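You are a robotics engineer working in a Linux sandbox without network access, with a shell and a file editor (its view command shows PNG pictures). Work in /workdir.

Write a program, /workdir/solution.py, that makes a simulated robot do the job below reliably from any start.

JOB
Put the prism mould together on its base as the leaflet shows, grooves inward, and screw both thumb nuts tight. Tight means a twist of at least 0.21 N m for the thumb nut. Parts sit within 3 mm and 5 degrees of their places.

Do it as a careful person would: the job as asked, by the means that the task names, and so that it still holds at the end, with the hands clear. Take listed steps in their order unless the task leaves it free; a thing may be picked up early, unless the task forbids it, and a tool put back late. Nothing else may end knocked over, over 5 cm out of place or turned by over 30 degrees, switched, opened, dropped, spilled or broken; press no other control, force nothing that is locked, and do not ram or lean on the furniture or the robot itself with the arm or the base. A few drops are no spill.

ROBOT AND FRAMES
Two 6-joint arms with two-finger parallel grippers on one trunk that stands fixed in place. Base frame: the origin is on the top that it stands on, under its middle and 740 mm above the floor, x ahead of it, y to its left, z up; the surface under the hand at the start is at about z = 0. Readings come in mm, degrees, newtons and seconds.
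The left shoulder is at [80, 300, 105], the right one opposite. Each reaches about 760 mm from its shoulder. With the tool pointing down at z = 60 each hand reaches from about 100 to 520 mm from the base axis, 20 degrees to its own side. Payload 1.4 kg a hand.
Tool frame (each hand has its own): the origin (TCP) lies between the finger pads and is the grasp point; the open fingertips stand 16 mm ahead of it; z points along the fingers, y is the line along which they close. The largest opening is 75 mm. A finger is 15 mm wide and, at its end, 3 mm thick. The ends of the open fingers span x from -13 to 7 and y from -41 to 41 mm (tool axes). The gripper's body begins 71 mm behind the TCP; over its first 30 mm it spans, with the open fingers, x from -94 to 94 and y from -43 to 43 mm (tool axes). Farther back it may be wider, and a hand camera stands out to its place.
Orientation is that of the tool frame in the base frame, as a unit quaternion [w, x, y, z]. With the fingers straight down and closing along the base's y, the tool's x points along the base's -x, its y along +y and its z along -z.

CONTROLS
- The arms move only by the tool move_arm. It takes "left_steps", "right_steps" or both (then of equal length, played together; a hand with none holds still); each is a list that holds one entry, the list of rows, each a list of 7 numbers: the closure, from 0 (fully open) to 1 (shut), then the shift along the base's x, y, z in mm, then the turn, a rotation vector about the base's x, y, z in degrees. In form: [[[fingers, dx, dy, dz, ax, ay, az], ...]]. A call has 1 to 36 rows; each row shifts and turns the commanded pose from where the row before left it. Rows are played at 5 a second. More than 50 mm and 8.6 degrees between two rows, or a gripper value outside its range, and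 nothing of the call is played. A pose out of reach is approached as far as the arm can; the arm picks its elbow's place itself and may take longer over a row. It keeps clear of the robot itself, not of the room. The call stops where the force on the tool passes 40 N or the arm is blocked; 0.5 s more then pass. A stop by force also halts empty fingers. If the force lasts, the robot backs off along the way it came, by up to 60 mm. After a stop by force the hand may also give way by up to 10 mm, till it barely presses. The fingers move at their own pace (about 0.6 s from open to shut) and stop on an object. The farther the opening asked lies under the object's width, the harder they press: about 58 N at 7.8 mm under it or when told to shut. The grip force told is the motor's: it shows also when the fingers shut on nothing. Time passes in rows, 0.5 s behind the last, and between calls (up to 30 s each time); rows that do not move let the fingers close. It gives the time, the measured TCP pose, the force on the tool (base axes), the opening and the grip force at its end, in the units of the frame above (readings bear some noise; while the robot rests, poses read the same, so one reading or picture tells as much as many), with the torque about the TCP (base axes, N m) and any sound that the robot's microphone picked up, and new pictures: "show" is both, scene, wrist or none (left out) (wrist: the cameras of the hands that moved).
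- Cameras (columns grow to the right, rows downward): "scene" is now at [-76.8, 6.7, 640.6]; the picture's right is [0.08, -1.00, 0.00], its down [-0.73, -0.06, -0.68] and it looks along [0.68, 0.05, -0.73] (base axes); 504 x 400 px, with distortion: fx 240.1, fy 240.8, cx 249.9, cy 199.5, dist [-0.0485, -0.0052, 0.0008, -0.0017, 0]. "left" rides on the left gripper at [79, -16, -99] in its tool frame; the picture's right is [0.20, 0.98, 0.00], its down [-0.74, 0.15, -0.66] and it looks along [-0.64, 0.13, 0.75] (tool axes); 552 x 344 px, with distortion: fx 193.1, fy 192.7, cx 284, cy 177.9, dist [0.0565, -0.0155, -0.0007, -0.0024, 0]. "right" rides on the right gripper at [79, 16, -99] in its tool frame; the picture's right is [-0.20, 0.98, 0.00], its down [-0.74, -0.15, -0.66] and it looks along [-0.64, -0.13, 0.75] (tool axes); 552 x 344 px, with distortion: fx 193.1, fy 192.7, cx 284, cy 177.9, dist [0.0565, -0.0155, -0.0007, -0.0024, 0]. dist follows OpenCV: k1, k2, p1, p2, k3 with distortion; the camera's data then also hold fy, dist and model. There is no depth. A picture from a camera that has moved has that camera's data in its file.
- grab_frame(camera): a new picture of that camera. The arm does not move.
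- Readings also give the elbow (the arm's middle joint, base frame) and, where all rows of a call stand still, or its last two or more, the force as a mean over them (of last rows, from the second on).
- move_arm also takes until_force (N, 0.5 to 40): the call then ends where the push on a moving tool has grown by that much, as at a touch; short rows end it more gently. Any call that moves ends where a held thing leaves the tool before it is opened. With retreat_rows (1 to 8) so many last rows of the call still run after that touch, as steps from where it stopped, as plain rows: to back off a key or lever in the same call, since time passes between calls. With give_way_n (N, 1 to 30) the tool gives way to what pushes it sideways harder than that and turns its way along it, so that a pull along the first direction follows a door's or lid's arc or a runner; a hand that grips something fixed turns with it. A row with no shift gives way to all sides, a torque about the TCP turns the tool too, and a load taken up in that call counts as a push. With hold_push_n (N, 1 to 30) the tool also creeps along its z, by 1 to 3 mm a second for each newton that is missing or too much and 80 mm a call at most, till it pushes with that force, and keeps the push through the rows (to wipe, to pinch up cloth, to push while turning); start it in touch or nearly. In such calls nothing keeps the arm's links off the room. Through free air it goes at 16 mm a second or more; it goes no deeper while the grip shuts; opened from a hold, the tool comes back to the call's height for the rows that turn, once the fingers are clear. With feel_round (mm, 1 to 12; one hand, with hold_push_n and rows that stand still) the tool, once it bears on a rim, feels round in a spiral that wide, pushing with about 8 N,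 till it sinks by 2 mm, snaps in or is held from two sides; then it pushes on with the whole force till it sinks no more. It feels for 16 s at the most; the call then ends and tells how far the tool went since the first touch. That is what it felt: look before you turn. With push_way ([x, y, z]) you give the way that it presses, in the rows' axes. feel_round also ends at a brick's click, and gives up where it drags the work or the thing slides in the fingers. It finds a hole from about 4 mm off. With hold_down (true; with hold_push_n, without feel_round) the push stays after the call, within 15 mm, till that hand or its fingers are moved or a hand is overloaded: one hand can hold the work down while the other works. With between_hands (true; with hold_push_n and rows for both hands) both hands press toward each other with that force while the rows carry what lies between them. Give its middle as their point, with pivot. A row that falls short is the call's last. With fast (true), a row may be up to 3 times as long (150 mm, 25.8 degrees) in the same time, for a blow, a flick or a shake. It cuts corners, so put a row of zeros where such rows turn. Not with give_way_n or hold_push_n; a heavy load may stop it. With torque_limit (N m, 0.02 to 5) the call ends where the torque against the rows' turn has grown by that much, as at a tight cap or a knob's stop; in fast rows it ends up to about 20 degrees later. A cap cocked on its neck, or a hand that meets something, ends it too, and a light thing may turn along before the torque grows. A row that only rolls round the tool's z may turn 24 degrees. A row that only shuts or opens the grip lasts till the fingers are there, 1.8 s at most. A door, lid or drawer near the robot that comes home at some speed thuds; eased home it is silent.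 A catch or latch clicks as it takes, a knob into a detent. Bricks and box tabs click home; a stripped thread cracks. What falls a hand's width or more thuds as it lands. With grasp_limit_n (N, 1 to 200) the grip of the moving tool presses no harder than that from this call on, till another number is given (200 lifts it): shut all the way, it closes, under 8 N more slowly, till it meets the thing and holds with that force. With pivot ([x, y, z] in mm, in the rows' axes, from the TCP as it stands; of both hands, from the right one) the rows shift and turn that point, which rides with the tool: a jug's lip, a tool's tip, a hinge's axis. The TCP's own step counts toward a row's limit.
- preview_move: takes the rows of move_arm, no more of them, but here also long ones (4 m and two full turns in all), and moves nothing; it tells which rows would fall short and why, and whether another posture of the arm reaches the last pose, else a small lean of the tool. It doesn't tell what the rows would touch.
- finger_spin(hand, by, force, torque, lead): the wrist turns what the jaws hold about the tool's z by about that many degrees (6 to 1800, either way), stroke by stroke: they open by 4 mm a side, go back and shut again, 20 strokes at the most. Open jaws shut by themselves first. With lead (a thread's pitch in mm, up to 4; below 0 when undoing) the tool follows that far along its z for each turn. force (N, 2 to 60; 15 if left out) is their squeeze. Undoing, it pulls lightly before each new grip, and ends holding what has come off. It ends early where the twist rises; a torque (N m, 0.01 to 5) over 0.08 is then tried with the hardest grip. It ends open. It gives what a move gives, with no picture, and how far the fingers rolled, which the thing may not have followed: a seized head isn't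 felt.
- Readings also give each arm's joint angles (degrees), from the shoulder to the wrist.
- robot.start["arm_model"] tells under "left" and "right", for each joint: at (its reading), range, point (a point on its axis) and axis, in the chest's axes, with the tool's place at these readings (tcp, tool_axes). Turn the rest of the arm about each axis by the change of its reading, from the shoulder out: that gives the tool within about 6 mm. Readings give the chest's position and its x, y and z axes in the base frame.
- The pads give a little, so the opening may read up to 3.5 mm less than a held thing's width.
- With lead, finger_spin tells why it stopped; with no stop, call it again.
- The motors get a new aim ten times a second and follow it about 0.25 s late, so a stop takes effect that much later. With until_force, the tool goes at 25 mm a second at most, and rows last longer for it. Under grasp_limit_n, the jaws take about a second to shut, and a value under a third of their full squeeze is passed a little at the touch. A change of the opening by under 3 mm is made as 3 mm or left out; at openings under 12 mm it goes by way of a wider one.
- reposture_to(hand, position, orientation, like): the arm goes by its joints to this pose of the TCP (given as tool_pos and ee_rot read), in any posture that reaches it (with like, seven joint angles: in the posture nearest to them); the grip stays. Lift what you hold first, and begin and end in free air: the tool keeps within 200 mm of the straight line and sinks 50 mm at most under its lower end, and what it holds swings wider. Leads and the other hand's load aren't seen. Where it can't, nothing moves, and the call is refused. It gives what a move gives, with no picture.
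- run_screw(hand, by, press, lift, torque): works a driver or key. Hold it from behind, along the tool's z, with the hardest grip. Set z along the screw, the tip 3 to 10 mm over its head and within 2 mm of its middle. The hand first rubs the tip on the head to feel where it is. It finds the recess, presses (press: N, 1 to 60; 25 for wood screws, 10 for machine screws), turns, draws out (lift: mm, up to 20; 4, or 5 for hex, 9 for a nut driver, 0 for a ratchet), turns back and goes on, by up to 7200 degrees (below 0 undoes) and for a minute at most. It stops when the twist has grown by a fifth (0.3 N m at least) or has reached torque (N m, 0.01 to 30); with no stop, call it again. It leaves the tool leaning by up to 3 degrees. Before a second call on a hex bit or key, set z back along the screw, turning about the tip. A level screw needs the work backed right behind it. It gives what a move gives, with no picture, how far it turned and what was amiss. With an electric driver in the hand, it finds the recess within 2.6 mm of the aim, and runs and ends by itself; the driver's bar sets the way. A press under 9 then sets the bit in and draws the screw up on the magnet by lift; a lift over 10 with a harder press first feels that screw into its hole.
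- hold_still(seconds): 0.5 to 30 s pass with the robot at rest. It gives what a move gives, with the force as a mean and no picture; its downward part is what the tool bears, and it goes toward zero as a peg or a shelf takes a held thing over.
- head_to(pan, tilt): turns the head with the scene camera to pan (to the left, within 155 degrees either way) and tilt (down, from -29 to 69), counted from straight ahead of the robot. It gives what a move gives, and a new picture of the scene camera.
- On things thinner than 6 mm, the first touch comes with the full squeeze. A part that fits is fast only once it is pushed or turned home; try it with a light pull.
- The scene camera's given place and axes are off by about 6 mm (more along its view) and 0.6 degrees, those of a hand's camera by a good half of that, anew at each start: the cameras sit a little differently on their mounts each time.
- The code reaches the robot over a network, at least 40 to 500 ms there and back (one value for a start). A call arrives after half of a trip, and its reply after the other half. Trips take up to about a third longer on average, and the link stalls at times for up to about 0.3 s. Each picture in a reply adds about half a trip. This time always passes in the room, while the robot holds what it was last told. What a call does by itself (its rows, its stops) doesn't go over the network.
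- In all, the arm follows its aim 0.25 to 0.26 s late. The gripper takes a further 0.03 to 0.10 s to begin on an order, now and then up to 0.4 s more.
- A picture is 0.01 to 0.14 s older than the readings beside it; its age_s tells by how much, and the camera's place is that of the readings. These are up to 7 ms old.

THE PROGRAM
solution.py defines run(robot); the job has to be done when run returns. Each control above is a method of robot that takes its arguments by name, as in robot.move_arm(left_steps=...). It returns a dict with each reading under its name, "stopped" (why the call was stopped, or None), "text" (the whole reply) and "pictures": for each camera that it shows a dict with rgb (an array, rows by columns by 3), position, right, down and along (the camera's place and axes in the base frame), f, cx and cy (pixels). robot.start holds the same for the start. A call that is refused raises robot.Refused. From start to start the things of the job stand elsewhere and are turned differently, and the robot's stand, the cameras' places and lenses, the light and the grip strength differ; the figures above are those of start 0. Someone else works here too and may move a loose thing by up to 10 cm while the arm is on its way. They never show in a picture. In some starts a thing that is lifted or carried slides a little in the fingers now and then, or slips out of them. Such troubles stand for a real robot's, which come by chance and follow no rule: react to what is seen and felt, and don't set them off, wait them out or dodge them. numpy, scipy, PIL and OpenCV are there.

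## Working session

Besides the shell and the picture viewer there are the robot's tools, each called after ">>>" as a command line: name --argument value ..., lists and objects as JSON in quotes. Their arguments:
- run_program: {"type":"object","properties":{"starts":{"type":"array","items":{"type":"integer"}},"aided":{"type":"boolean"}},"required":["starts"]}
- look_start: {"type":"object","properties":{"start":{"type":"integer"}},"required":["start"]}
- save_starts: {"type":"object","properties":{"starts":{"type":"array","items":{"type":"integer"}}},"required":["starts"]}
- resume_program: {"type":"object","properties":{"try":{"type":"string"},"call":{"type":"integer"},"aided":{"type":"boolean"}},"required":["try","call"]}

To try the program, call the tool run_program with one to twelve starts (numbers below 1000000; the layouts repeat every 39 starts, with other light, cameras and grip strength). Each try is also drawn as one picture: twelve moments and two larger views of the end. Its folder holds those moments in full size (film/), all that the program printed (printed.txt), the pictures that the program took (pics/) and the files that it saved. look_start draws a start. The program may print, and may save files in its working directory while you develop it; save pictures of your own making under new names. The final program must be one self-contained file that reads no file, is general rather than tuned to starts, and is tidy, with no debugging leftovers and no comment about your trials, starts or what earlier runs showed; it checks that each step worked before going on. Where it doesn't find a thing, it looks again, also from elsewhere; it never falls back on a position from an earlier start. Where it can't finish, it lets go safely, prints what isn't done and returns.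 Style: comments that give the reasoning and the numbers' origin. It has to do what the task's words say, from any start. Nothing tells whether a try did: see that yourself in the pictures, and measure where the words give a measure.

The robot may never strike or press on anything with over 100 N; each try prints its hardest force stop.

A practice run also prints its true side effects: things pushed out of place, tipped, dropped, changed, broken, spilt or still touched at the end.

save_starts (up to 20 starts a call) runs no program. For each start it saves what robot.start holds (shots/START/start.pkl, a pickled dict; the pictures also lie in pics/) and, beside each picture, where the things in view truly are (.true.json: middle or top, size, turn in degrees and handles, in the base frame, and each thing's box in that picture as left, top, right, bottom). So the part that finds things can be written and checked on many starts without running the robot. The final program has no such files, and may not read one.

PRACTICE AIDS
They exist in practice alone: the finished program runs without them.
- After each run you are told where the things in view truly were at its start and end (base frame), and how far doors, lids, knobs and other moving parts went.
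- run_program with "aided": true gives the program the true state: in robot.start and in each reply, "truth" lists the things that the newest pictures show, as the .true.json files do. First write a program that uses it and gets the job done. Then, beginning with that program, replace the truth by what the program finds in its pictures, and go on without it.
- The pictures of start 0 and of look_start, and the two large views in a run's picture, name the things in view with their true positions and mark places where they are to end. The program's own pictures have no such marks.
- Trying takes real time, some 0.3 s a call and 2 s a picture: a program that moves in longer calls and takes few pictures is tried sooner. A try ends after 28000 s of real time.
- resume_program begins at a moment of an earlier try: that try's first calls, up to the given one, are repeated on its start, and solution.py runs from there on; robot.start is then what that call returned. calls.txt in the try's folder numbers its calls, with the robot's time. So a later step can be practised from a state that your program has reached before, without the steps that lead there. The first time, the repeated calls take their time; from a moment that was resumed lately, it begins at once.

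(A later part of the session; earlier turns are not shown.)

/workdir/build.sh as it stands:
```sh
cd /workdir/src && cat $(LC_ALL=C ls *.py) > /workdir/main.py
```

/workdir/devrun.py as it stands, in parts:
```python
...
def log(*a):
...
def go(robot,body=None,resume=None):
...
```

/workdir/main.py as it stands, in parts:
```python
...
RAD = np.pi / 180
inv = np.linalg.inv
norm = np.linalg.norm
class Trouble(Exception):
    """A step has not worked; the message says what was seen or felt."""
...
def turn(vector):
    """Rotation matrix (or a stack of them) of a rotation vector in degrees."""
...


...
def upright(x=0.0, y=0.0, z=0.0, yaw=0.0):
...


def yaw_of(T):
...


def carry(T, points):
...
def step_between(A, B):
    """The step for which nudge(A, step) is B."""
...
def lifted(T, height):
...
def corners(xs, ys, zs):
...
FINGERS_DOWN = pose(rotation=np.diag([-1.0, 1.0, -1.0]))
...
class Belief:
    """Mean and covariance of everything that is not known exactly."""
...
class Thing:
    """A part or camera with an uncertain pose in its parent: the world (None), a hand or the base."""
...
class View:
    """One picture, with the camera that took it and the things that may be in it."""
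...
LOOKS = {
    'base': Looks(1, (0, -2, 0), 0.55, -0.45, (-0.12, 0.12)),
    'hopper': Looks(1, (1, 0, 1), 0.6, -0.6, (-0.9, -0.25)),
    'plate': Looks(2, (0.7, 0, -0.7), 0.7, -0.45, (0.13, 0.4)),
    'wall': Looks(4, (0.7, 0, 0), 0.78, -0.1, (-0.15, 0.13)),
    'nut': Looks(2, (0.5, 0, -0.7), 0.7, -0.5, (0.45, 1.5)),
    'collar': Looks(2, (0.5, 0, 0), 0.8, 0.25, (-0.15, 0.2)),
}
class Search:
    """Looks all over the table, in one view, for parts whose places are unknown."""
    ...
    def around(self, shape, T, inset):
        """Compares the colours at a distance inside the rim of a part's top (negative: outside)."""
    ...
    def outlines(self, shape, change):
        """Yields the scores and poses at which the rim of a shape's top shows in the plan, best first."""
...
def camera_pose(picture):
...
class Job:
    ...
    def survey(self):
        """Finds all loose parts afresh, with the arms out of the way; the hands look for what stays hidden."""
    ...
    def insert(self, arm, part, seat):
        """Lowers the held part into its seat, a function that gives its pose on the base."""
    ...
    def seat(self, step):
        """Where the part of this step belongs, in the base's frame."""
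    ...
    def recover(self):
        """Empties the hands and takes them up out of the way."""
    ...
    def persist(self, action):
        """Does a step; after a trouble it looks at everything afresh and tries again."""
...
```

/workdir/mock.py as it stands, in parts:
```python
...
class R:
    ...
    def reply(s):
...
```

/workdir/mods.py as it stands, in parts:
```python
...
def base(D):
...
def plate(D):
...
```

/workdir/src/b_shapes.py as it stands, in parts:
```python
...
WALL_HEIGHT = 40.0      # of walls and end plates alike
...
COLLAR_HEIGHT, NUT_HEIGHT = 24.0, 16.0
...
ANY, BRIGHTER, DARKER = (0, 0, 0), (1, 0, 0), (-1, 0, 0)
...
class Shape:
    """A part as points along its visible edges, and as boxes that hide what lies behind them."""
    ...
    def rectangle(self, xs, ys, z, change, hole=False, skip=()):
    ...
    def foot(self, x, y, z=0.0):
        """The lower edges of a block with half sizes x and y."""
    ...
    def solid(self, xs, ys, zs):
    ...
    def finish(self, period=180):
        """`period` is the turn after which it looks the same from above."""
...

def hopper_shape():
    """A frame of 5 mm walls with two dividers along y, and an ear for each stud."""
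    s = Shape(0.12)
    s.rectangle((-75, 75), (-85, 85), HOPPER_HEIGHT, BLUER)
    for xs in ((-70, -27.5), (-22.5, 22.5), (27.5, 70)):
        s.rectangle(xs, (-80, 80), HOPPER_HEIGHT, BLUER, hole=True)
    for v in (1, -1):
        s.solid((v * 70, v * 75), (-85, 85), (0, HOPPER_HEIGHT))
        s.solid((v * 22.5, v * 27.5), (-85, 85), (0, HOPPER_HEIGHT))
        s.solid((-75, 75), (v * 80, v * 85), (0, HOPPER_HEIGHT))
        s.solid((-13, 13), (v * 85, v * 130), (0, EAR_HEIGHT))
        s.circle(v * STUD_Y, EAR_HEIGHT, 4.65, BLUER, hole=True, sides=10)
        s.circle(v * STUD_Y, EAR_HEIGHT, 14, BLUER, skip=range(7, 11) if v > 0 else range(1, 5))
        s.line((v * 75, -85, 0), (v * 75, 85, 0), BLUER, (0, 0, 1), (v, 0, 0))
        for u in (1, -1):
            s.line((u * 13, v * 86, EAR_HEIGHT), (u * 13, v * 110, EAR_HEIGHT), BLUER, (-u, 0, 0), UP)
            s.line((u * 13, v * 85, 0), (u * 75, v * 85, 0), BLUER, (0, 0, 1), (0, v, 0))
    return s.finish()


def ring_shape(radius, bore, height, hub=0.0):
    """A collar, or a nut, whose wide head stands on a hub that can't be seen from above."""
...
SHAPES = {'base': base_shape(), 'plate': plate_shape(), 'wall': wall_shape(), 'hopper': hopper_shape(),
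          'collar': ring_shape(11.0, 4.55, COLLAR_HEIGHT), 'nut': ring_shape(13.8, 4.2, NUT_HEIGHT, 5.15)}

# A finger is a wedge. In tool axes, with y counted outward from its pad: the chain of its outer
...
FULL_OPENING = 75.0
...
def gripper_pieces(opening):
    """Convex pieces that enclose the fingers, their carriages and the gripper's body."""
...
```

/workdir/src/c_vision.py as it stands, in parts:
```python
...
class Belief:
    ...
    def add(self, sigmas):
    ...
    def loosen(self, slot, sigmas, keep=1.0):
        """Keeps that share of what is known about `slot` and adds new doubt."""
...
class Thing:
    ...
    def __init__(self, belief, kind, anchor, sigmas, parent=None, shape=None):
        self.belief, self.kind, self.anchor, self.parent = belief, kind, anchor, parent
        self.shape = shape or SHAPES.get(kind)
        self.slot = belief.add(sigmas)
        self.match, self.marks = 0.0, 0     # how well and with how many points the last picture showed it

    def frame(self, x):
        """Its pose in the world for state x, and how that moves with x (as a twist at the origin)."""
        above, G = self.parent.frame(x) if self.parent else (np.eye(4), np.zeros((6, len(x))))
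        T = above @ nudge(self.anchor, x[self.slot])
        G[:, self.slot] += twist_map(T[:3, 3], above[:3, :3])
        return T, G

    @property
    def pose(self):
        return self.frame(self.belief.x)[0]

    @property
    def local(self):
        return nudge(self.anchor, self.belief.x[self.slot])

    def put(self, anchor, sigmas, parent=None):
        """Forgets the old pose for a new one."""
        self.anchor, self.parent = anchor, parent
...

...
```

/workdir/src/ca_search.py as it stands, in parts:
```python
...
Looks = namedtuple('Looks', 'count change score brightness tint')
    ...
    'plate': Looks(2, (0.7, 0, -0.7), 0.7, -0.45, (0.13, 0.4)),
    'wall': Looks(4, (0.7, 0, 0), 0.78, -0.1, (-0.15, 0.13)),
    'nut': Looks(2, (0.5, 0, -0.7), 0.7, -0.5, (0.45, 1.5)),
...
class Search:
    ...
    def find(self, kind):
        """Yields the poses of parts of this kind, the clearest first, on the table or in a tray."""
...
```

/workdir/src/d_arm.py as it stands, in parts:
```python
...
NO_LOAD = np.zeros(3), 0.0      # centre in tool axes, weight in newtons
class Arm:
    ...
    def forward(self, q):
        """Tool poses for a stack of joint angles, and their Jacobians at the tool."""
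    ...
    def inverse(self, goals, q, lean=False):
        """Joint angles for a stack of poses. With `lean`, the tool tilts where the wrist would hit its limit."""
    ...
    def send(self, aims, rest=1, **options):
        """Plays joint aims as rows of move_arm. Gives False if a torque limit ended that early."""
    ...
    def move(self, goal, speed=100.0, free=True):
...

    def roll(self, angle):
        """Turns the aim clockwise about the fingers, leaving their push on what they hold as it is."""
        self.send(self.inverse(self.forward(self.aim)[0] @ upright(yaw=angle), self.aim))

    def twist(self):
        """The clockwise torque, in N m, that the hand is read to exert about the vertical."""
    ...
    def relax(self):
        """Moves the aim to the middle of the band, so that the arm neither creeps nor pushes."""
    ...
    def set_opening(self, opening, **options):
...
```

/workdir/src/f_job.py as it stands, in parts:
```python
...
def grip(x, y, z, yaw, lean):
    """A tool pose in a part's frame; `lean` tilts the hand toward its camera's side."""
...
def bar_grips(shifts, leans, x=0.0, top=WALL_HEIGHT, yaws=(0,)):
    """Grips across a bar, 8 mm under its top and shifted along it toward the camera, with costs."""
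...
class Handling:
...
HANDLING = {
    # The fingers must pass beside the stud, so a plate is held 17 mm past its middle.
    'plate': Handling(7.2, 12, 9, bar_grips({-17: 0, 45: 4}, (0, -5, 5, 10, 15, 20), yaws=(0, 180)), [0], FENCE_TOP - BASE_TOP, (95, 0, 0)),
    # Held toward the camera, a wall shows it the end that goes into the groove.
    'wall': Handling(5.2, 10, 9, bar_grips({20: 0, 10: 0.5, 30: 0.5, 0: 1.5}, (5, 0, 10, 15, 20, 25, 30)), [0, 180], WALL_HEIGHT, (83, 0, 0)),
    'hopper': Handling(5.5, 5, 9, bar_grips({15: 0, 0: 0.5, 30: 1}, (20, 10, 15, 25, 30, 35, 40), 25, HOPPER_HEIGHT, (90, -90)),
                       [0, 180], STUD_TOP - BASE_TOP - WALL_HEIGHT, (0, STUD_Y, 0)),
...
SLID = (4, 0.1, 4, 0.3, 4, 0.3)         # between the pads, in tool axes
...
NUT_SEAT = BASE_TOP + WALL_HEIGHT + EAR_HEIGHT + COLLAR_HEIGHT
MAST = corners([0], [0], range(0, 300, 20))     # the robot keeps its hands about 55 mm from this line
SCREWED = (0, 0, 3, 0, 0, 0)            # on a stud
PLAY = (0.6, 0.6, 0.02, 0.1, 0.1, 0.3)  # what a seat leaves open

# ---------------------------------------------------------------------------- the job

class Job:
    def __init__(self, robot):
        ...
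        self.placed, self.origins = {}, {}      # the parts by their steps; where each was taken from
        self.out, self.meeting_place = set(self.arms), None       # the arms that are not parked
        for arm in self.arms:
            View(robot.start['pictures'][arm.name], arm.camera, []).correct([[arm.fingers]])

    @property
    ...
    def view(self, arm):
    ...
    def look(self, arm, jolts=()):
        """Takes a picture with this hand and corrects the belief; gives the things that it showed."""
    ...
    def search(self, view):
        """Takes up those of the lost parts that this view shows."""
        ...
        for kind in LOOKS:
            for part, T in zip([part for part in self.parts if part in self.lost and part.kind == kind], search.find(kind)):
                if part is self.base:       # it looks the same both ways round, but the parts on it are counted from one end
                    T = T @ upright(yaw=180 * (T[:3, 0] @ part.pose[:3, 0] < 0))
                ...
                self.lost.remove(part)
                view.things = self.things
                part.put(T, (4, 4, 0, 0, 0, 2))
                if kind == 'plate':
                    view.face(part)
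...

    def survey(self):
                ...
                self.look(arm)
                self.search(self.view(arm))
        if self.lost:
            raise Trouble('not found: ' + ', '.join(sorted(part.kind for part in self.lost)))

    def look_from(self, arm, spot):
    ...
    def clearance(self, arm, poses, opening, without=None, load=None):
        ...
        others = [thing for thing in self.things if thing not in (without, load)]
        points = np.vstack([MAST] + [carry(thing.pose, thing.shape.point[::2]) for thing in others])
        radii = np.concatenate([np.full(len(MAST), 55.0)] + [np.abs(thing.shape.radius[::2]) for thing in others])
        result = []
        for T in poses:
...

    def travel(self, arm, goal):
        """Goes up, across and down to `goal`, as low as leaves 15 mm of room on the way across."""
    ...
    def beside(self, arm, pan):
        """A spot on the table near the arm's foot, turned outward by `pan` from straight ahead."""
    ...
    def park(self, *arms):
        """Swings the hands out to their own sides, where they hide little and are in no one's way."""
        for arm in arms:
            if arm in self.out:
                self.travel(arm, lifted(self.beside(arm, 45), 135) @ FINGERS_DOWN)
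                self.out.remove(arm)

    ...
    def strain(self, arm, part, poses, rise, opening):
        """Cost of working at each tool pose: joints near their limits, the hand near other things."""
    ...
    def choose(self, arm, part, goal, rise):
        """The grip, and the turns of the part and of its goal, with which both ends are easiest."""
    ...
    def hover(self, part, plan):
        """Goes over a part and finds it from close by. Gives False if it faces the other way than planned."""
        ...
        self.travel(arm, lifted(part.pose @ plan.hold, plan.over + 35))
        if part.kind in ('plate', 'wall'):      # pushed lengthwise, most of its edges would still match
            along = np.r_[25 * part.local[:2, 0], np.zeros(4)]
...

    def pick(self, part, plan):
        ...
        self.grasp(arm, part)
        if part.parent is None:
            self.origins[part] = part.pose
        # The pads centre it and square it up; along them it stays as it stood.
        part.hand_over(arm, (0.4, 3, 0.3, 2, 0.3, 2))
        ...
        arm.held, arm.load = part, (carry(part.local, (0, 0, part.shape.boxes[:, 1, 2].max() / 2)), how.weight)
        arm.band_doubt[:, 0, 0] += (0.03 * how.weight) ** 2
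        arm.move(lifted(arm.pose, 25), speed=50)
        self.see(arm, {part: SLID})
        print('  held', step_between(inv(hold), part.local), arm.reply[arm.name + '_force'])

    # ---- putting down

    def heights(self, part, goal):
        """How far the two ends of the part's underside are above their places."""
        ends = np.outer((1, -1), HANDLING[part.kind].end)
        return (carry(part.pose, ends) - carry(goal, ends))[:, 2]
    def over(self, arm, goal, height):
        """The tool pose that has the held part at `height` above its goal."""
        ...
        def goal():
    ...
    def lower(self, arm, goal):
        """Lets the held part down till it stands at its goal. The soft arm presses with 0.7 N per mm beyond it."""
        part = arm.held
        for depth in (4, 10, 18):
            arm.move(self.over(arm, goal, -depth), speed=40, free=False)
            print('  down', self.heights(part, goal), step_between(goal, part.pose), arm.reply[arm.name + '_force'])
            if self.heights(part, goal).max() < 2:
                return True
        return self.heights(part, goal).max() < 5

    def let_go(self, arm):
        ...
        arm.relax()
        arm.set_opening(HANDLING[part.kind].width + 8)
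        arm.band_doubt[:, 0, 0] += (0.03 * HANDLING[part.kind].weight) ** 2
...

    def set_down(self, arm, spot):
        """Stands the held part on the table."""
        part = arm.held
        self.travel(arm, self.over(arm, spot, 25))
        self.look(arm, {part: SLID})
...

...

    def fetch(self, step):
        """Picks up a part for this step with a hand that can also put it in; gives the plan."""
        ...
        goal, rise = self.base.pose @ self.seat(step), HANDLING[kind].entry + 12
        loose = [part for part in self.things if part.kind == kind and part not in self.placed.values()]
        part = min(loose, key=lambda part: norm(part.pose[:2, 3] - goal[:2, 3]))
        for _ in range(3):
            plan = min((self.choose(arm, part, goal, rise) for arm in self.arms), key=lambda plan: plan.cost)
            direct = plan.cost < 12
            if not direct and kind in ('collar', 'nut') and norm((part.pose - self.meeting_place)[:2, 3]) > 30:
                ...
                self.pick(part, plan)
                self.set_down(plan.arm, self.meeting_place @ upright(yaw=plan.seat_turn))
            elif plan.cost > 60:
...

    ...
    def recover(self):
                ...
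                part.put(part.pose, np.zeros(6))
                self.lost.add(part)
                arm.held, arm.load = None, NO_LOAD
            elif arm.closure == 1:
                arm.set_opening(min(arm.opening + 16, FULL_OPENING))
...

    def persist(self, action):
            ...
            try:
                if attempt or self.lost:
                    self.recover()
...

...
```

```bash
cd /workdir; python - <<'E'
import re
def sub(f,a,b):
    p='/workdir/src/'+f; t=open(p).read(); assert t.count(a)==1,(f,a,t.count(a)); open(p,'w').write(t.replace(a,b))
sub('b_shapes.py','''def hopper_shape():''','''def fallen_wall_shape():
    """A wall on its side, with its top toward +y."""
    s = Shape(0.35)
    s.rectangle((-82.7, 82.7), (-19.3, 19.3), 10, BRIGHTER)
    s.foot(83.5, 20)
    s.solid((-83.5, 83.5), (-20, 20), (0, 10))
    return s.finish()


def hopper_shape():''')
sub('b_shapes.py','''ring_shape(13.8, 4.2, NUT_HEIGHT, 5.15)}
''','''ring_shape(13.8, 4.2, NUT_HEIGHT, 5.15),
          'fallen wall': fallen_wall_shape()}
STOOD_UP = pose((0, -20, 5), turn((-90, 0, 0)))      # a wall's own frame in that of the fallen wall
''')
sub('c_vision.py','''        self.shape = shape or SHAPES.get(kind)
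        self.slot''','''        self.own_shape = shape
        self.slot''')
sub('c_vision.py','''    @property
    def local(self):''','''    @property
    def shape(self):
        return self.own_shape or SHAPES[self.kind]

    @property
    def local(self):''')
sub('ca_search.py','''    'wall': Looks(4,''','''    'fallen wall': Looks(0, (0.7, 0, 0), 0.7, -0.2, (-0.15, 0.13)),
    'wall': Looks(4,''')
sub('d_arm.py','''    def roll(self, angle):
        """Turns the aim clockwise about the fingers, leaving their push on what they hold as it is."""
        self.send(self.inverse(self.forward(self.aim)[0] @ upright(yaw=angle), self.aim))

''','')
f='f_job.py'
sub(f,'''    'wall': Handling(5.2, 10, 9, bar_grips({20: 0, 10: 0.5, 30: 0.5, 0: 1.5}, (5, 0, 10, 15, 20, 25, 30)), [0, 180], WALL_HEIGHT, (83, 0, 0)),
''','''    'wall': Handling(5.2, 10, 9, bar_grips({20: 0, 10: 0.5, 30: 0.5, 0: 1.5, 40: 2}, (5, 0, 10, 15, 20, 25, 30)), [0, 180], WALL_HEIGHT, (83, 0, 0)),
    # A fallen wall is only 10 mm high, so the fingertips go right down to the floor.
    'fallen wall': Handling(5.2, 40, 6, [(grip(x, 0, 16, yaw, 0), 0) for x in (-15, 15) for yaw in (0, 180)], [0], 0, (83, 0, 0)),
''')
sub(f,'''            for part, T in zip([part for part in self.parts if part in self.lost and part.kind == kind], search.find(kind)):
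''','''            missing = [part for part in self.parts if part in self.lost and role(part.kind) == role(kind)]
            for part, T in zip(missing, search.find(kind)):
''')
sub(f,'''                view.things = self.things
                part.put(T, (4, 4, 0, 0, 0, 2))
''','''                view.things, part.kind = self.things, kind
                part.put(T, (4, 4, 0, 0, 0, 2))
''')
sub(f,'''                self.search(self.view(arm))
        if self.lost:
            raise Trouble('not found: ' + ', '.join(sorted(part.kind for part in self.lost)))
''','''                self.search(self.view(arm))
        if self.base in self.lost:
            raise Trouble('the base is not to be seen')
''')
sub(f,'''        points = np.vstack([MAST] + [carry(thing.pose, thing.shape.point[::2]) for thing in others])
        radii = np.concatenate([np.full(len(MAST), 55.0)] + [np.abs(thing.shape.radius[::2]) for thing in others])
''','''        balls = [np.c_[carry(thing.pose, thing.shape.point[::2]), np.abs(thing.shape.radius[::2])] for thing in others]
        other = self.other(arm)
        if other in self.out and other.held:
            balls += [np.c_[carry(other.pose, np.linspace(a, b, 8)), np.full(8, HANDS_APART)]
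                      for piece in gripper_pieces(other.opening) for a, b in itertools.combinations(piece, 2)]
        balls = np.vstack([MAST, *balls])
        points, radii = balls[:, :3], balls[:, 3]
''')
sub(f,'''MAST = corners([0], [0], range(0, 300, 20))     # the robot keeps its hands about 55 mm from this line
''','''MAST = np.array([(0, 0, z, 55) for z in range(0, 300, 20)])      # the robot keeps its hands out of these balls
HANDS_APART = 5.0
''')
sub(f,'''            if arm in self.out:
                self.travel(arm, lifted(self.beside(arm, 45), 135) @ FINGERS_DOWN)''','''            if arm in self.out and not arm.held:
                self.travel(arm, lifted(self.beside(arm, 45), 135) @ FINGERS_DOWN)''')
sub(f,'''        if part.kind in ('plate', 'wall'):      # pushed''','''        if role(part.kind) in ('plate', 'wall'):      # pushed''')
sub(f,'''        if part.parent is None:
            self.origins[part] = part.pose
''','''        giver = self.other(arm) if self.other(arm).held else None
        # Where it can be put back: a wall from the other hand has room where this hand found its plate.
        arm.origin = self.origins[self.placed['plate', arm.side]] if giver else part.pose
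        self.origins[part] = arm.origin
''')
sub(f,'''        arm.band_doubt[:, 0, 0] += (0.03 * how.weight) ** 2
        arm.move(lifted(arm.pose, 25), speed=50)
''','''        arm.band_doubt[:, 0, 0] += (0.03 * how.weight) ** 2
        if giver:
            giver.held, giver.load = None, NO_LOAD
            giver.set_opening(FULL_OPENING)
            arm.relax()
            giver.move(giver.pose @ upright(z=-45), speed=40)
            self.park(giver)
        else:
            arm.move(lifted(arm.pose, 25), speed=50)
''')
sub(f,'''        arm.origin = self.origins[self.placed['plate', arm.side]] if giver else part.pose
        self.origins[part] = arm.origin
''','''        self.origins[part] = self.origins[self.placed['plate', arm.side]] if giver else part.pose
''')
sub(f,'''        """Lets the held part down till it stands at its goal. The soft arm presses with 0.7 N per mm beyond it."""
        part = arm.held
        for depth in (4, 10, 18):
            arm.move(self.over(arm, goal, -depth), speed=40, free=False)
            print('  down', self.heights(part, goal), step_between(goal, part.pose), arm.reply[arm.name + '_force'])
            if self.heights(part, goal).max() < 2:
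                return True
        return self.heights(part, goal).max() < 5
''','''        """Lets the held part down till it stands; gives whether that is at its goal.

        The soft arm presses with 0.7 N per mm that it aims too deep. Under that push, the height
        as reckoned from the joints may be up to 4 mm too great.
        """
        part, height = arm.held, np.inf
        for depth in (4, 9, 14):
            arm.move(self.over(arm, goal, -depth), speed=40, free=False)
            print('  down', self.heights(part, goal), step_between(goal, part.pose), arm.reply[arm.name + '_force'])
            before, height = height, self.heights(part, goal).max()
            if height < 2 or before - 0.5 < height < 5:
                break
        return height < 5
''')
sub(f,'''        arm.set_opening(HANDLING[part.kind].width + 8)''','''        arm.set_opening(max(HANDLING[part.kind].width, arm.opening) + 8)''')
sub(f,'''        """Stands the held part on the table."""
        part = arm.held
''','''        """Stands the held part on the table, turned as suits the hand."""
        part = arm.held
        spots = [spot @ upright(yaw=yaw) for yaw in HANDLING[part.kind].turns]
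        spot = spots[self.strain(arm, part, [self.over(arm, T, 0) for T in spots], 30, arm.opening + 8).argmin()]
        self.park(self.other(arm))
''')
sub(f,'''                self.set_down(plan.arm, self.meeting_place @ upright(yaw=plan.seat_turn))''','''                self.set_down(plan.arm, self.meeting_place)''')
sub(f,'''    def fetch(self, step):''','''    def held_out(self, arm):
        """The pose in which a level hand offers a fallen wall: top up, clear of the studs, in the other hand's reach."""
        spot = np.array([260, -70 * arm.side, 155])
        x, y, _ = spot - arm.points[0]
        return upright(*spot, np.arctan2(y, x) / RAD - 90) @ pose(rotation=turn((90, 0, 0)))

    def stand_up(self, part):
        """Lifts a fallen wall by its edges and holds it out upright; gives the hand that is to take it.

        No hand can set it down that way, as one finger is then beneath it.
        """
        if (inv(part.pose) @ self.dropped_at)[1, 3] > 0:        # its top has fallen away from where it stood
            part.anchor = part.anchor @ upright(yaw=180)
        plan = min((self.choose(arm, part, self.held_out(arm), 0) for arm in self.arms), key=lambda plan: plan.cost)
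        if plan.cost > 60:
            raise Trouble('no hand can take the fallen wall')
        arm = plan.arm
        # It is held by the half that will lie away from the other hand.
        plan = plan._replace(hold=pose((-15 * arm.side, 0, 16), plan.hold[:3, :3]))
        self.belief.loosen(part.slot, (0, 0, 2, *np.abs(part.local[:3, 0]) * 6))     # it may lie on a tray's rim
        self.hover(part, plan)
        self.pick(part, plan)
        self.travel(arm, self.over(arm, self.held_out(arm), 0))
        self.look(arm, {part: SLID})
        part.kind, self.origins[part] = 'wall', self.origins[part] @ STOOD_UP
        part.put(part.local @ STOOD_UP, (3, 3, 3, 2, 2, 2), arm)
        return self.other(arm)

    def fetch(self, step):''')
sub(f,'''        loose = [part for part in self.things if part.kind == kind and part not in self.placed.values()]
        part = min(loose, key=lambda part: norm(part.pose[:2, 3] - goal[:2, 3]))
        for _ in range(3):
            plan = min((self.choose(arm, part, goal, rise) for arm in self.arms), key=lambda plan: plan.cost)
''','''        loose = [part for part in self.things if role(part.kind) == kind and part not in self.placed.values()]
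        if not loose:
            raise Trouble(f'no {kind} is to be seen')
        # A fallen wall comes last, when its neighbours are out of the fingers' way.
        part = min(loose, key=lambda part: (part.kind != kind, norm(part.pose[:2, 3] - goal[:2, 3])))
        arms = self.arms if part.kind == kind else [self.stand_up(part)]
        for _ in range(3):
            plan = min((self.choose(arm, part, goal, rise) for arm in arms), key=lambda plan: plan.cost)
''')
sub(f,'''        for arm in self.arms:
            part = arm.held
            if part and''','''        for arm in sorted(self.arms, key=lambda arm: arm.held is not None):
            part = arm.held
            if part and''')
sub(f,'''                self.lost.add(part)
                arm.held, arm.load = None, NO_LOAD
''','''                self.lost.add(part)
                arm.held, arm.load, self.dropped_at = None, NO_LOAD, self.origins[part]
''')
sub(f,'''        self.out, self.meeting_place = set(self.arms), None       # the arms that are not parked
''','''        self.out = set(self.arms)               # the arms that are not parked
        self.meeting_place = self.dropped_at = np.eye(4)
''')
sub(f,'''                if attempt or self.lost:''','''                if attempt or self.base in self.lost:''')
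sub(f,'''# ---------------------------------------------------------------------------- the job
''','''def role(kind):
    """A fallen wall is a wall all the same."""
    return kind.split()[-1]


# ---------------------------------------------------------------------------- the job
''')
E
sh build.sh; python mock.py 19; tail -3 /tmp/m/dev.txt; grep -c . /tmp/m/dev.txt; grep "Trouble\|Not done" /tmp/m/dev.txt; ls runs/019_start19/looks | tail -5; grep -n "Trouble\|found\|^CALL" runs/019_start19/dev.txt | head -50 | cut -c1-160
```

```text
   TEXT 468 move_arm ['']
   TEXT 469 move_arm ['']
real s 14.184404850006104 cpu 18.604337686
763
step_0.pkl
step_1.pkl
step_2.pkl
step_3.pkl
step_4.pkl
1:CALL 0 t 0 step 0
2:found base [331.63  53.82  -0.  ] -0.4
3:found hopper [ 404.02 -278.72    4.01] -0.2
5:found plate [ 242.35 -278.53    3.96] -90.3
7:found plate [246.  333.5   4. ] -90.1
8:found wall [346.84 336.72   4.02] 90.2
9:found wall [296.92 330.08   3.99] 89.8
10:found wall [397.06 328.76   4.02] 90.2
11:found wall [455.09 301.79   4.03] 95.1
12:found nut [ 171.29 -346.28   -0.01] -0.1
13:found nut [ 287.94 -380.34    3.99] -0.0
14:found collar [ 288.6  -244.58    3.99] -0.0
15:found collar [ 288.71 -179.23    3.99] 0.1
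52:CALL 44 t 97.7 step 1
91:CALL 83 t 175.0 step 2
117:CALL 113 t 235.1 step 3
150:CALL 149 t 308.8 step 4
161:Trouble: stopped in row 5 (left hand): the held thing left the tool; the commanded pose is now the measured one
162:found base [330.75  53.28  -0.  ] 0.0
163:found hopper [ 405.52 -279.85    4.04] 0.1
164:found wall [347.11 336.66   4.01] 90.0
165:found nut [ 173.5  -346.85   -0.01] -0.1
166:found nut [ 290.27 -380.49    3.99] 0.1
167:found collar [ 290.26 -244.53    4.  ] 0.1
168:found collar [ 290.14 -179.25    4.  ] 0.1
179:Trouble: not found: wall
180:found base [330.4  53.2  -0. ] -0.1
181:found hopper [ 404.75 -280.15    4.02] 0.1
182:found wall [347.   336.41   4.01] 90.0
183:found nut [ 172.9  -346.99   -0.01] -0.1
184:found nut [ 289.5  -380.63    3.99] 0.0
185:found collar [ 289.64 -244.71    4.  ] 0.1
186:found collar [ 289.58 -179.4     4.  ] 0.1
196:found wall [273.24 191.15   3.97] 0.1
206:Trouble: the fingers closed to 0 mm on the wall
207:found base [330.47  53.15  -0.  ] -0.2
208:found hopper [ 404.71 -280.31    4.01] 0.1
209:found wall [347.22 336.28   4.01] 90.0
210:found nut [ 172.91 -347.16   -0.01] -0.1
211:found nut [ 289.5  -380.81    3.99] 0.1
212:found collar [ 289.68 -244.8     4.  ] 0.1
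213:found collar [ 289.72 -179.49    4.  ] 0.1
217:found wall [308.52 199.62   4.03] -1.2
227:Trouble: the wall is not where it was expected
228:found base [330.4   53.02  -0.  ] -0.2
229:found hopper [ 404.72 -280.36    4.02] 0.1
230:found wall [347.   336.12   4.01] 90.0
231:found nut [ 172.97 -347.34   -0.01] -0.1
232:found nut [ 289.56 -380.91    3.99] 0.1
233:found collar [ 289.76 -244.97    4.  ] 0.1
```

```bash
cd /workdir; cat > t31.py <<'E'
import glob,json,cv2,numpy as np,sys,itertools
import main
from main import *
def load(f):
    d=json.load(open(f)); d['rgb']=cv2.imread(f[:-4]+'png')[...,::-1].copy(); return d
fs=sorted(glob.glob('runs/019_start19/pics/*_scene.json'))[:4]+sorted(glob.glob('runs/02*/pics/*_scene.json'))[::2]+sorted(glob.glob('runs/017*/pics/*_scene.json'))[::2]
fs=[f for f in fs if '.true' not in f]
for f in fs[:44]:
    p=load(f); b=Belief(); cam=Thing(b,'camera',camera_pose(p),np.ones(6))
    s=Search(View(p,cam,[])); sh=SHAPES['fallen wall']; out=[]
    for score,T in itertools.islice(s.outlines(sh,LOOKS['fallen wall'].change),2):
        br,ti,_=map(np.median,s.around(sh,T,2.5)); b2=np.percentile(s.around(sh,T,12)[0],(20,50)); bes=np.percentile(s.around(sh,T,-12)[0],70)
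        out.append('%.2f (%d %d %d) br %.2f ti %.2f in %.2f %.2f bes %.2f'%(score,*T[:2,3],yaw_of(T),br,ti,*b2,bes))
    print(f[5:16],f[-14:-11],' | '.join(out))
E
python t31.py
```

```text
019_start19 000 0.58 (256 508 37) br 0.45 ti 0.03 in 0.50 0.51 bes 0.47 | 0.58 (518 -40 88) br 0.18 ti 0.09 in 0.19 0.28 bes -0.16
019_start19 006 0.61 (518 -38 88) br 0.40 ti 0.09 in 0.39 0.46 bes 0.05 | 0.55 (390 -384 0) br -0.41 ti -0.05 in -0.48 -0.41 bes -0.67
019_start19 197 0.74 (320 334 88) br 0.06 ti 0.05 in -0.02 0.09 bes -0.14 | 0.71 (420 76 88) br 0.34 ti -0.01 in -0.21 -0.16 bes -0.03
019_start19 242 0.75 (320 334 91) br 0.00 ti 0.04 in -0.03 0.09 bes -0.14 | 0.71 (420 76 88) br 0.34 ti -0.01 in -0.21 -0.16 bes -0.04
020_start39 000 0.63 (512 -98 91) br 0.07 ti 0.09 in 0.12 0.27 bes -0.18 | 0.61 (222 458 33) br 0.48 ti 0.03 in 0.54 0.55 bes 0.51
020_start40 000 0.63 (478 -30 88) br 0.10 ti 0.12 in 0.13 0.20 bes -0.31 | 0.61 (478 210 88) br 0.18 ti 0.11 in 0.15 0.23 bes 0.00
020_start41 000 0.68 (474 -32 91) br 0.15 ti 0.10 in 0.11 0.23 bes -0.28 | 0.63 (228 478 37) br 0.50 ti 0.05 in 0.54 0.56 bes 0.51
020_start41 323 0.72 (342 84 91) br -0.32 ti -0.47 in -0.42 -0.34 bes -0.89 | 0.69 (474 -32 91) br 0.32 ti 0.09 in 0.34 0.43 bes 0.02
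020_start42 006 0.71 (466 -2 88) br 0.35 ti 0.10 in 0.39 0.46 bes 0.01 | 0.54 (472 216 88) br 0.34 ti 0.11 in 0.37 0.42 bes 0.35
020_start43 006 0.67 (510 -88 91) br 0.38 ti 0.09 in 0.40 0.42 bes 0.00 | 0.52 (508 160 91) br 0.39 ti 0.09 in 0.38 0.45 bes 0.25
020_start44 000 0.61 (272 500 33) br 0.52 ti 0.04 in 0.54 0.55 bes 0.53 | 0.56 (246 -496 142) br 0.48 ti 0.04 in 0.52 0.53 bes 0.53
020_start44 312 0.72 (356 42 88) br -0.39 ti -0.47 in -0.40 -0.34 bes -0.89 | 0.69 (302 40 88) br -0.35 ti -0.45 in -0.46 -0.39 bes -0.76
020_start45 006 0.52 (272 -288 88) br -0.01 ti 0.19 in -0.64 -0.13 bes -0.67 | 0.48 (356 -296 88) br -0.88 ti -0.67 in -0.87 -0.74 bes -0.76
020_start46 006 0.70 (470 -36 91) br 0.34 ti 0.08 in 0.38 0.45 bes 0.02 | 0.66 (300 -232 91) br -0.90 ti -0.61 in -0.89 -0.72 bes -0.80
021_start47 000 0.59 (388 358 91) br 0.22 ti 0.00 in -0.94 -0.75 bes -0.49 | 0.59 (240 -494 142) br 0.49 ti 0.04 in 0.54 0.55 bes 0.53
021_start48 000 0.68 (468 -44 91) br 0.27 ti 0.08 in 0.22 0.32 bes -0.14 | 0.58 (298 -238 88) br -0.68 ti -0.60 in -0.90 -0.51 bes -0.58
021_start48 474 0.71 (292 76 84) br -0.26 ti -0.42 in -0.45 -0.33 bes -0.98 | 0.68 (470 -44 88) br 0.45 ti 0.07 in 0.46 0.52 bes 0.07
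021_start48 541 0.71 (292 78 84) br -0.28 ti -0.44 in -0.45 -0.32 bes -0.98 | 0.69 (468 -44 91) br 0.41 ti 0.07 in 0.42 0.49 bes 0.06
021_start48 604 0.71 (292 78 84) br -0.29 ti -0.44 in -0.45 -0.32 bes -0.95 | 0.69 (468 -44 91) br 0.40 ti 0.07 in 0.42 0.49 bes 0.04
017_start12 000 0.69 (460 -52 91) br 0.15 ti 0.10 in 0.13 0.23 bes -0.27 | 0.66 (230 472 37) br 0.42 ti 0.04 in 0.51 0.53 bes 0.49
017_start12 005 0.70 (458 -50 91) br 0.31 ti 0.10 in 0.38 0.43 bes 0.01 | 0.61 (336 -242 88) br -0.96 ti -0.64 in -0.90 -0.77 bes -1.07
017_start17 004 0.66 (458 -36 88) br 0.28 ti 0.09 in 0.35 0.43 bes -0.00 | 0.59 (296 -228 88) br -0.95 ti -0.62 in -0.89 -0.67 bes -0.70
017_start19 000 0.58 (256 508 37) br 0.45 ti 0.03 in 0.50 0.51 bes 0.47 | 0.58 (518 -40 88) br 0.18 ti 0.09 in 0.19 0.28 bes -0.16
017_start19 005 0.58 (402 -274 88) br -0.95 ti -0.71 in -0.76 -0.60 bes -0.99 | 0.54 (354 -274 88) br -0.85 ti -0.64 in -0.84 -0.68 bes -0.81
017_start21 004 0.56 (402 -278 91) br -1.00 ti -0.65 in -0.80 -0.65 bes -1.11 | 0.53 (146 426 64) br 0.28 ti 0.04 in 0.29 0.36 bes 0.23
017_start24 000 0.66 (468 -68 88) br 0.16 ti 0.11 in 0.14 0.24 bes -0.22 | 0.64 (242 484 33) br 0.55 ti 0.06 in 0.56 0.58 bes 0.55
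017_start24 005 0.70 (470 -68 88) br 0.38 ti 0.10 in 0.42 0.45 bes 0.03 | 0.62 (348 -234 88) br -0.91 ti -0.63 in -0.83 -0.69 bes -1.10
017_start26 004 0.69 (476 -42 91) br 0.34 ti 0.09 in 0.37 0.44 bes 0.01 | 0.61 (352 -236 88) br -0.87 ti -0.58 in -0.78 -0.66 bes -1.09
017_start28 000 0.54 (254 508 37) br 0.50 ti 0.03 in 0.53 0.54 bes 0.51 | 0.55 (362 -280 88) br -0.88 ti -0.64 in -0.71 -0.59 bes -0.79
017_start28 005 0.54 (362 -280 88) br -0.97 ti -0.63 in -0.81 -0.66 bes -0.87 | 0.52 (412 -280 91) br -0.91 ti -0.63 in -0.78 -0.66 bes -1.10
017_start3/ 004 0.70 (458 -4 88) br 0.30 ti 0.08 in 0.39 0.45 bes 0.03 | 0.61 (344 -220 91) br -0.87 ti -0.59 in -0.87 -0.69 bes -0.93
017_start30 000 0.67 (464 -52 88) br 0.18 ti 0.11 in 0.16 0.24 bes -0.24 | 0.59 (220 466 37) br 0.43 ti 0.05 in 0.51 0.53 bes 0.47
017_start30 005 0.70 (464 -50 91) br 0.42 ti 0.09 in 0.44 0.50 bes -0.01 | 0.65 (302 -228 91) br -0.91 ti -0.70 in -0.93 -0.71 bes -0.78
017_start35 004 0.52 (274 -278 84) br -0.03 ti 0.18 in -0.70 -0.45 bes -0.62 | 0.53 (358 -284 88) br -0.93 ti -0.66 in -0.88 -0.70 bes -0.93
017_start37 000 0.67 (460 -60 91) br 0.09 ti 0.09 in 0.10 0.21 bes -0.24 | 0.66 (228 482 37) br 0.46 ti 0.02 in 0.51 0.53 bes 0.49
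017_start37 005 0.72 (460 -60 91) br 0.39 ti 0.07 in 0.36 0.43 bes 0.01 | 0.57 (462 200 88) br 0.40 ti 0.08 in 0.40 0.43 bes 0.20
017_start8/ 004 0.68 (512 -86 91) br 0.38 ti 0.10 in 0.40 0.46 bes 0.02 | 0.61 (372 368 91) br 0.06 ti 0.03 in -1.09 -0.97 bes -0.50
```

```bash
cd /workdir; cat > ed.py <<'E'
def sub(f,a,b):
    p='/workdir/src/'+f; t=open(p).read(); assert t.count(a)==1,(f,a,t.count(a)); open(p,'w').write(t.replace(a,b))
E
python - <<'E'
from ed import sub
sub('ca_search.py','''    'fallen wall': Looks(0, (0.7, 0, 0), 0.7, -0.2, (-0.15, 0.13)),
    'wall': Looks(4, (0.7, 0, 0), 0.78, -0.1, (-0.15, 0.13)),
''','''    'wall': Looks(4, (0.7, 0, 0), 0.78, -0.1, (-0.15, 0.13)),
    'fallen wall': Looks(0, (0.7, 0, 0), 0.55, -0.3, (-0.15, 0.13)),
''')
f='f_job.py'
sub(f,'''            for part, T in zip(missing, search.find(kind)):
''','''            # Any pale strip looks like a fallen wall, so that counts only where something has been dropped.
            finds = (T for T in search.find(kind) if kind != 'fallen wall' or norm((T - self.dropped_at)[:2, 3]) < 90)
            for part, T in zip(missing, finds):
''')
sub(f,'''arm.held, arm.load, self.dropped_at = None, NO_LOAD, self.origins[part]''','''arm.held, arm.load, self.dropped_at = None, NO_LOAD, part.pose''')
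E
sh build.sh
cat > topple.py <<'E'
from devrun import *
import main
def body(job):
    steps=list(job.steps())
    for s in steps[:2]: job.persist(s[1])
    walls=sorted([p for p in job.things if p.kind=='wall'],key=lambda p:p.pose[0,3])
    k,way=CASES[int(re.search(r'start(\d+)',os.getcwd()).group(1))%len(CASES)] if re.search(r'start(\d+)',os.getcwd()) else CASES[int(job.robot.start['left_tool_pos'][2]*10)%len(CASES)]
    log('TOPPLE',k,way,os.getcwd())
    part=walls[k]; arm=job.left
    plan=job.choose(arm,part,job.base.pose@job.seat(('wall',25.)),52)
    job.hover(part,plan); job.pick(part,plan)
    O=job.origins[part]; s=way*np.sign(O[0,1])
    arm.move(job.over(arm,O@pose(rotation=turn((-s*22,0,0))),3),speed=30,free=False)
    arm.set_opening(34); arm.move(lifted(arm.pose,50),speed=40); arm.set_opening(0)
    job.recover(); job.dropped_at=O; job.survey()
    for s in steps[2:6]: job.persist(s[1])
    job.park(*job.arms)
CASES=[(0,-1),(1,1),(3,1),(2,-1)]
E
cat > solution.py <<'E'
import sys; sys.path.insert(0,'/workdir')
import devrun, topple
def run(robot): devrun.go(robot, topple.body)
E
```

```text
(no output)
```

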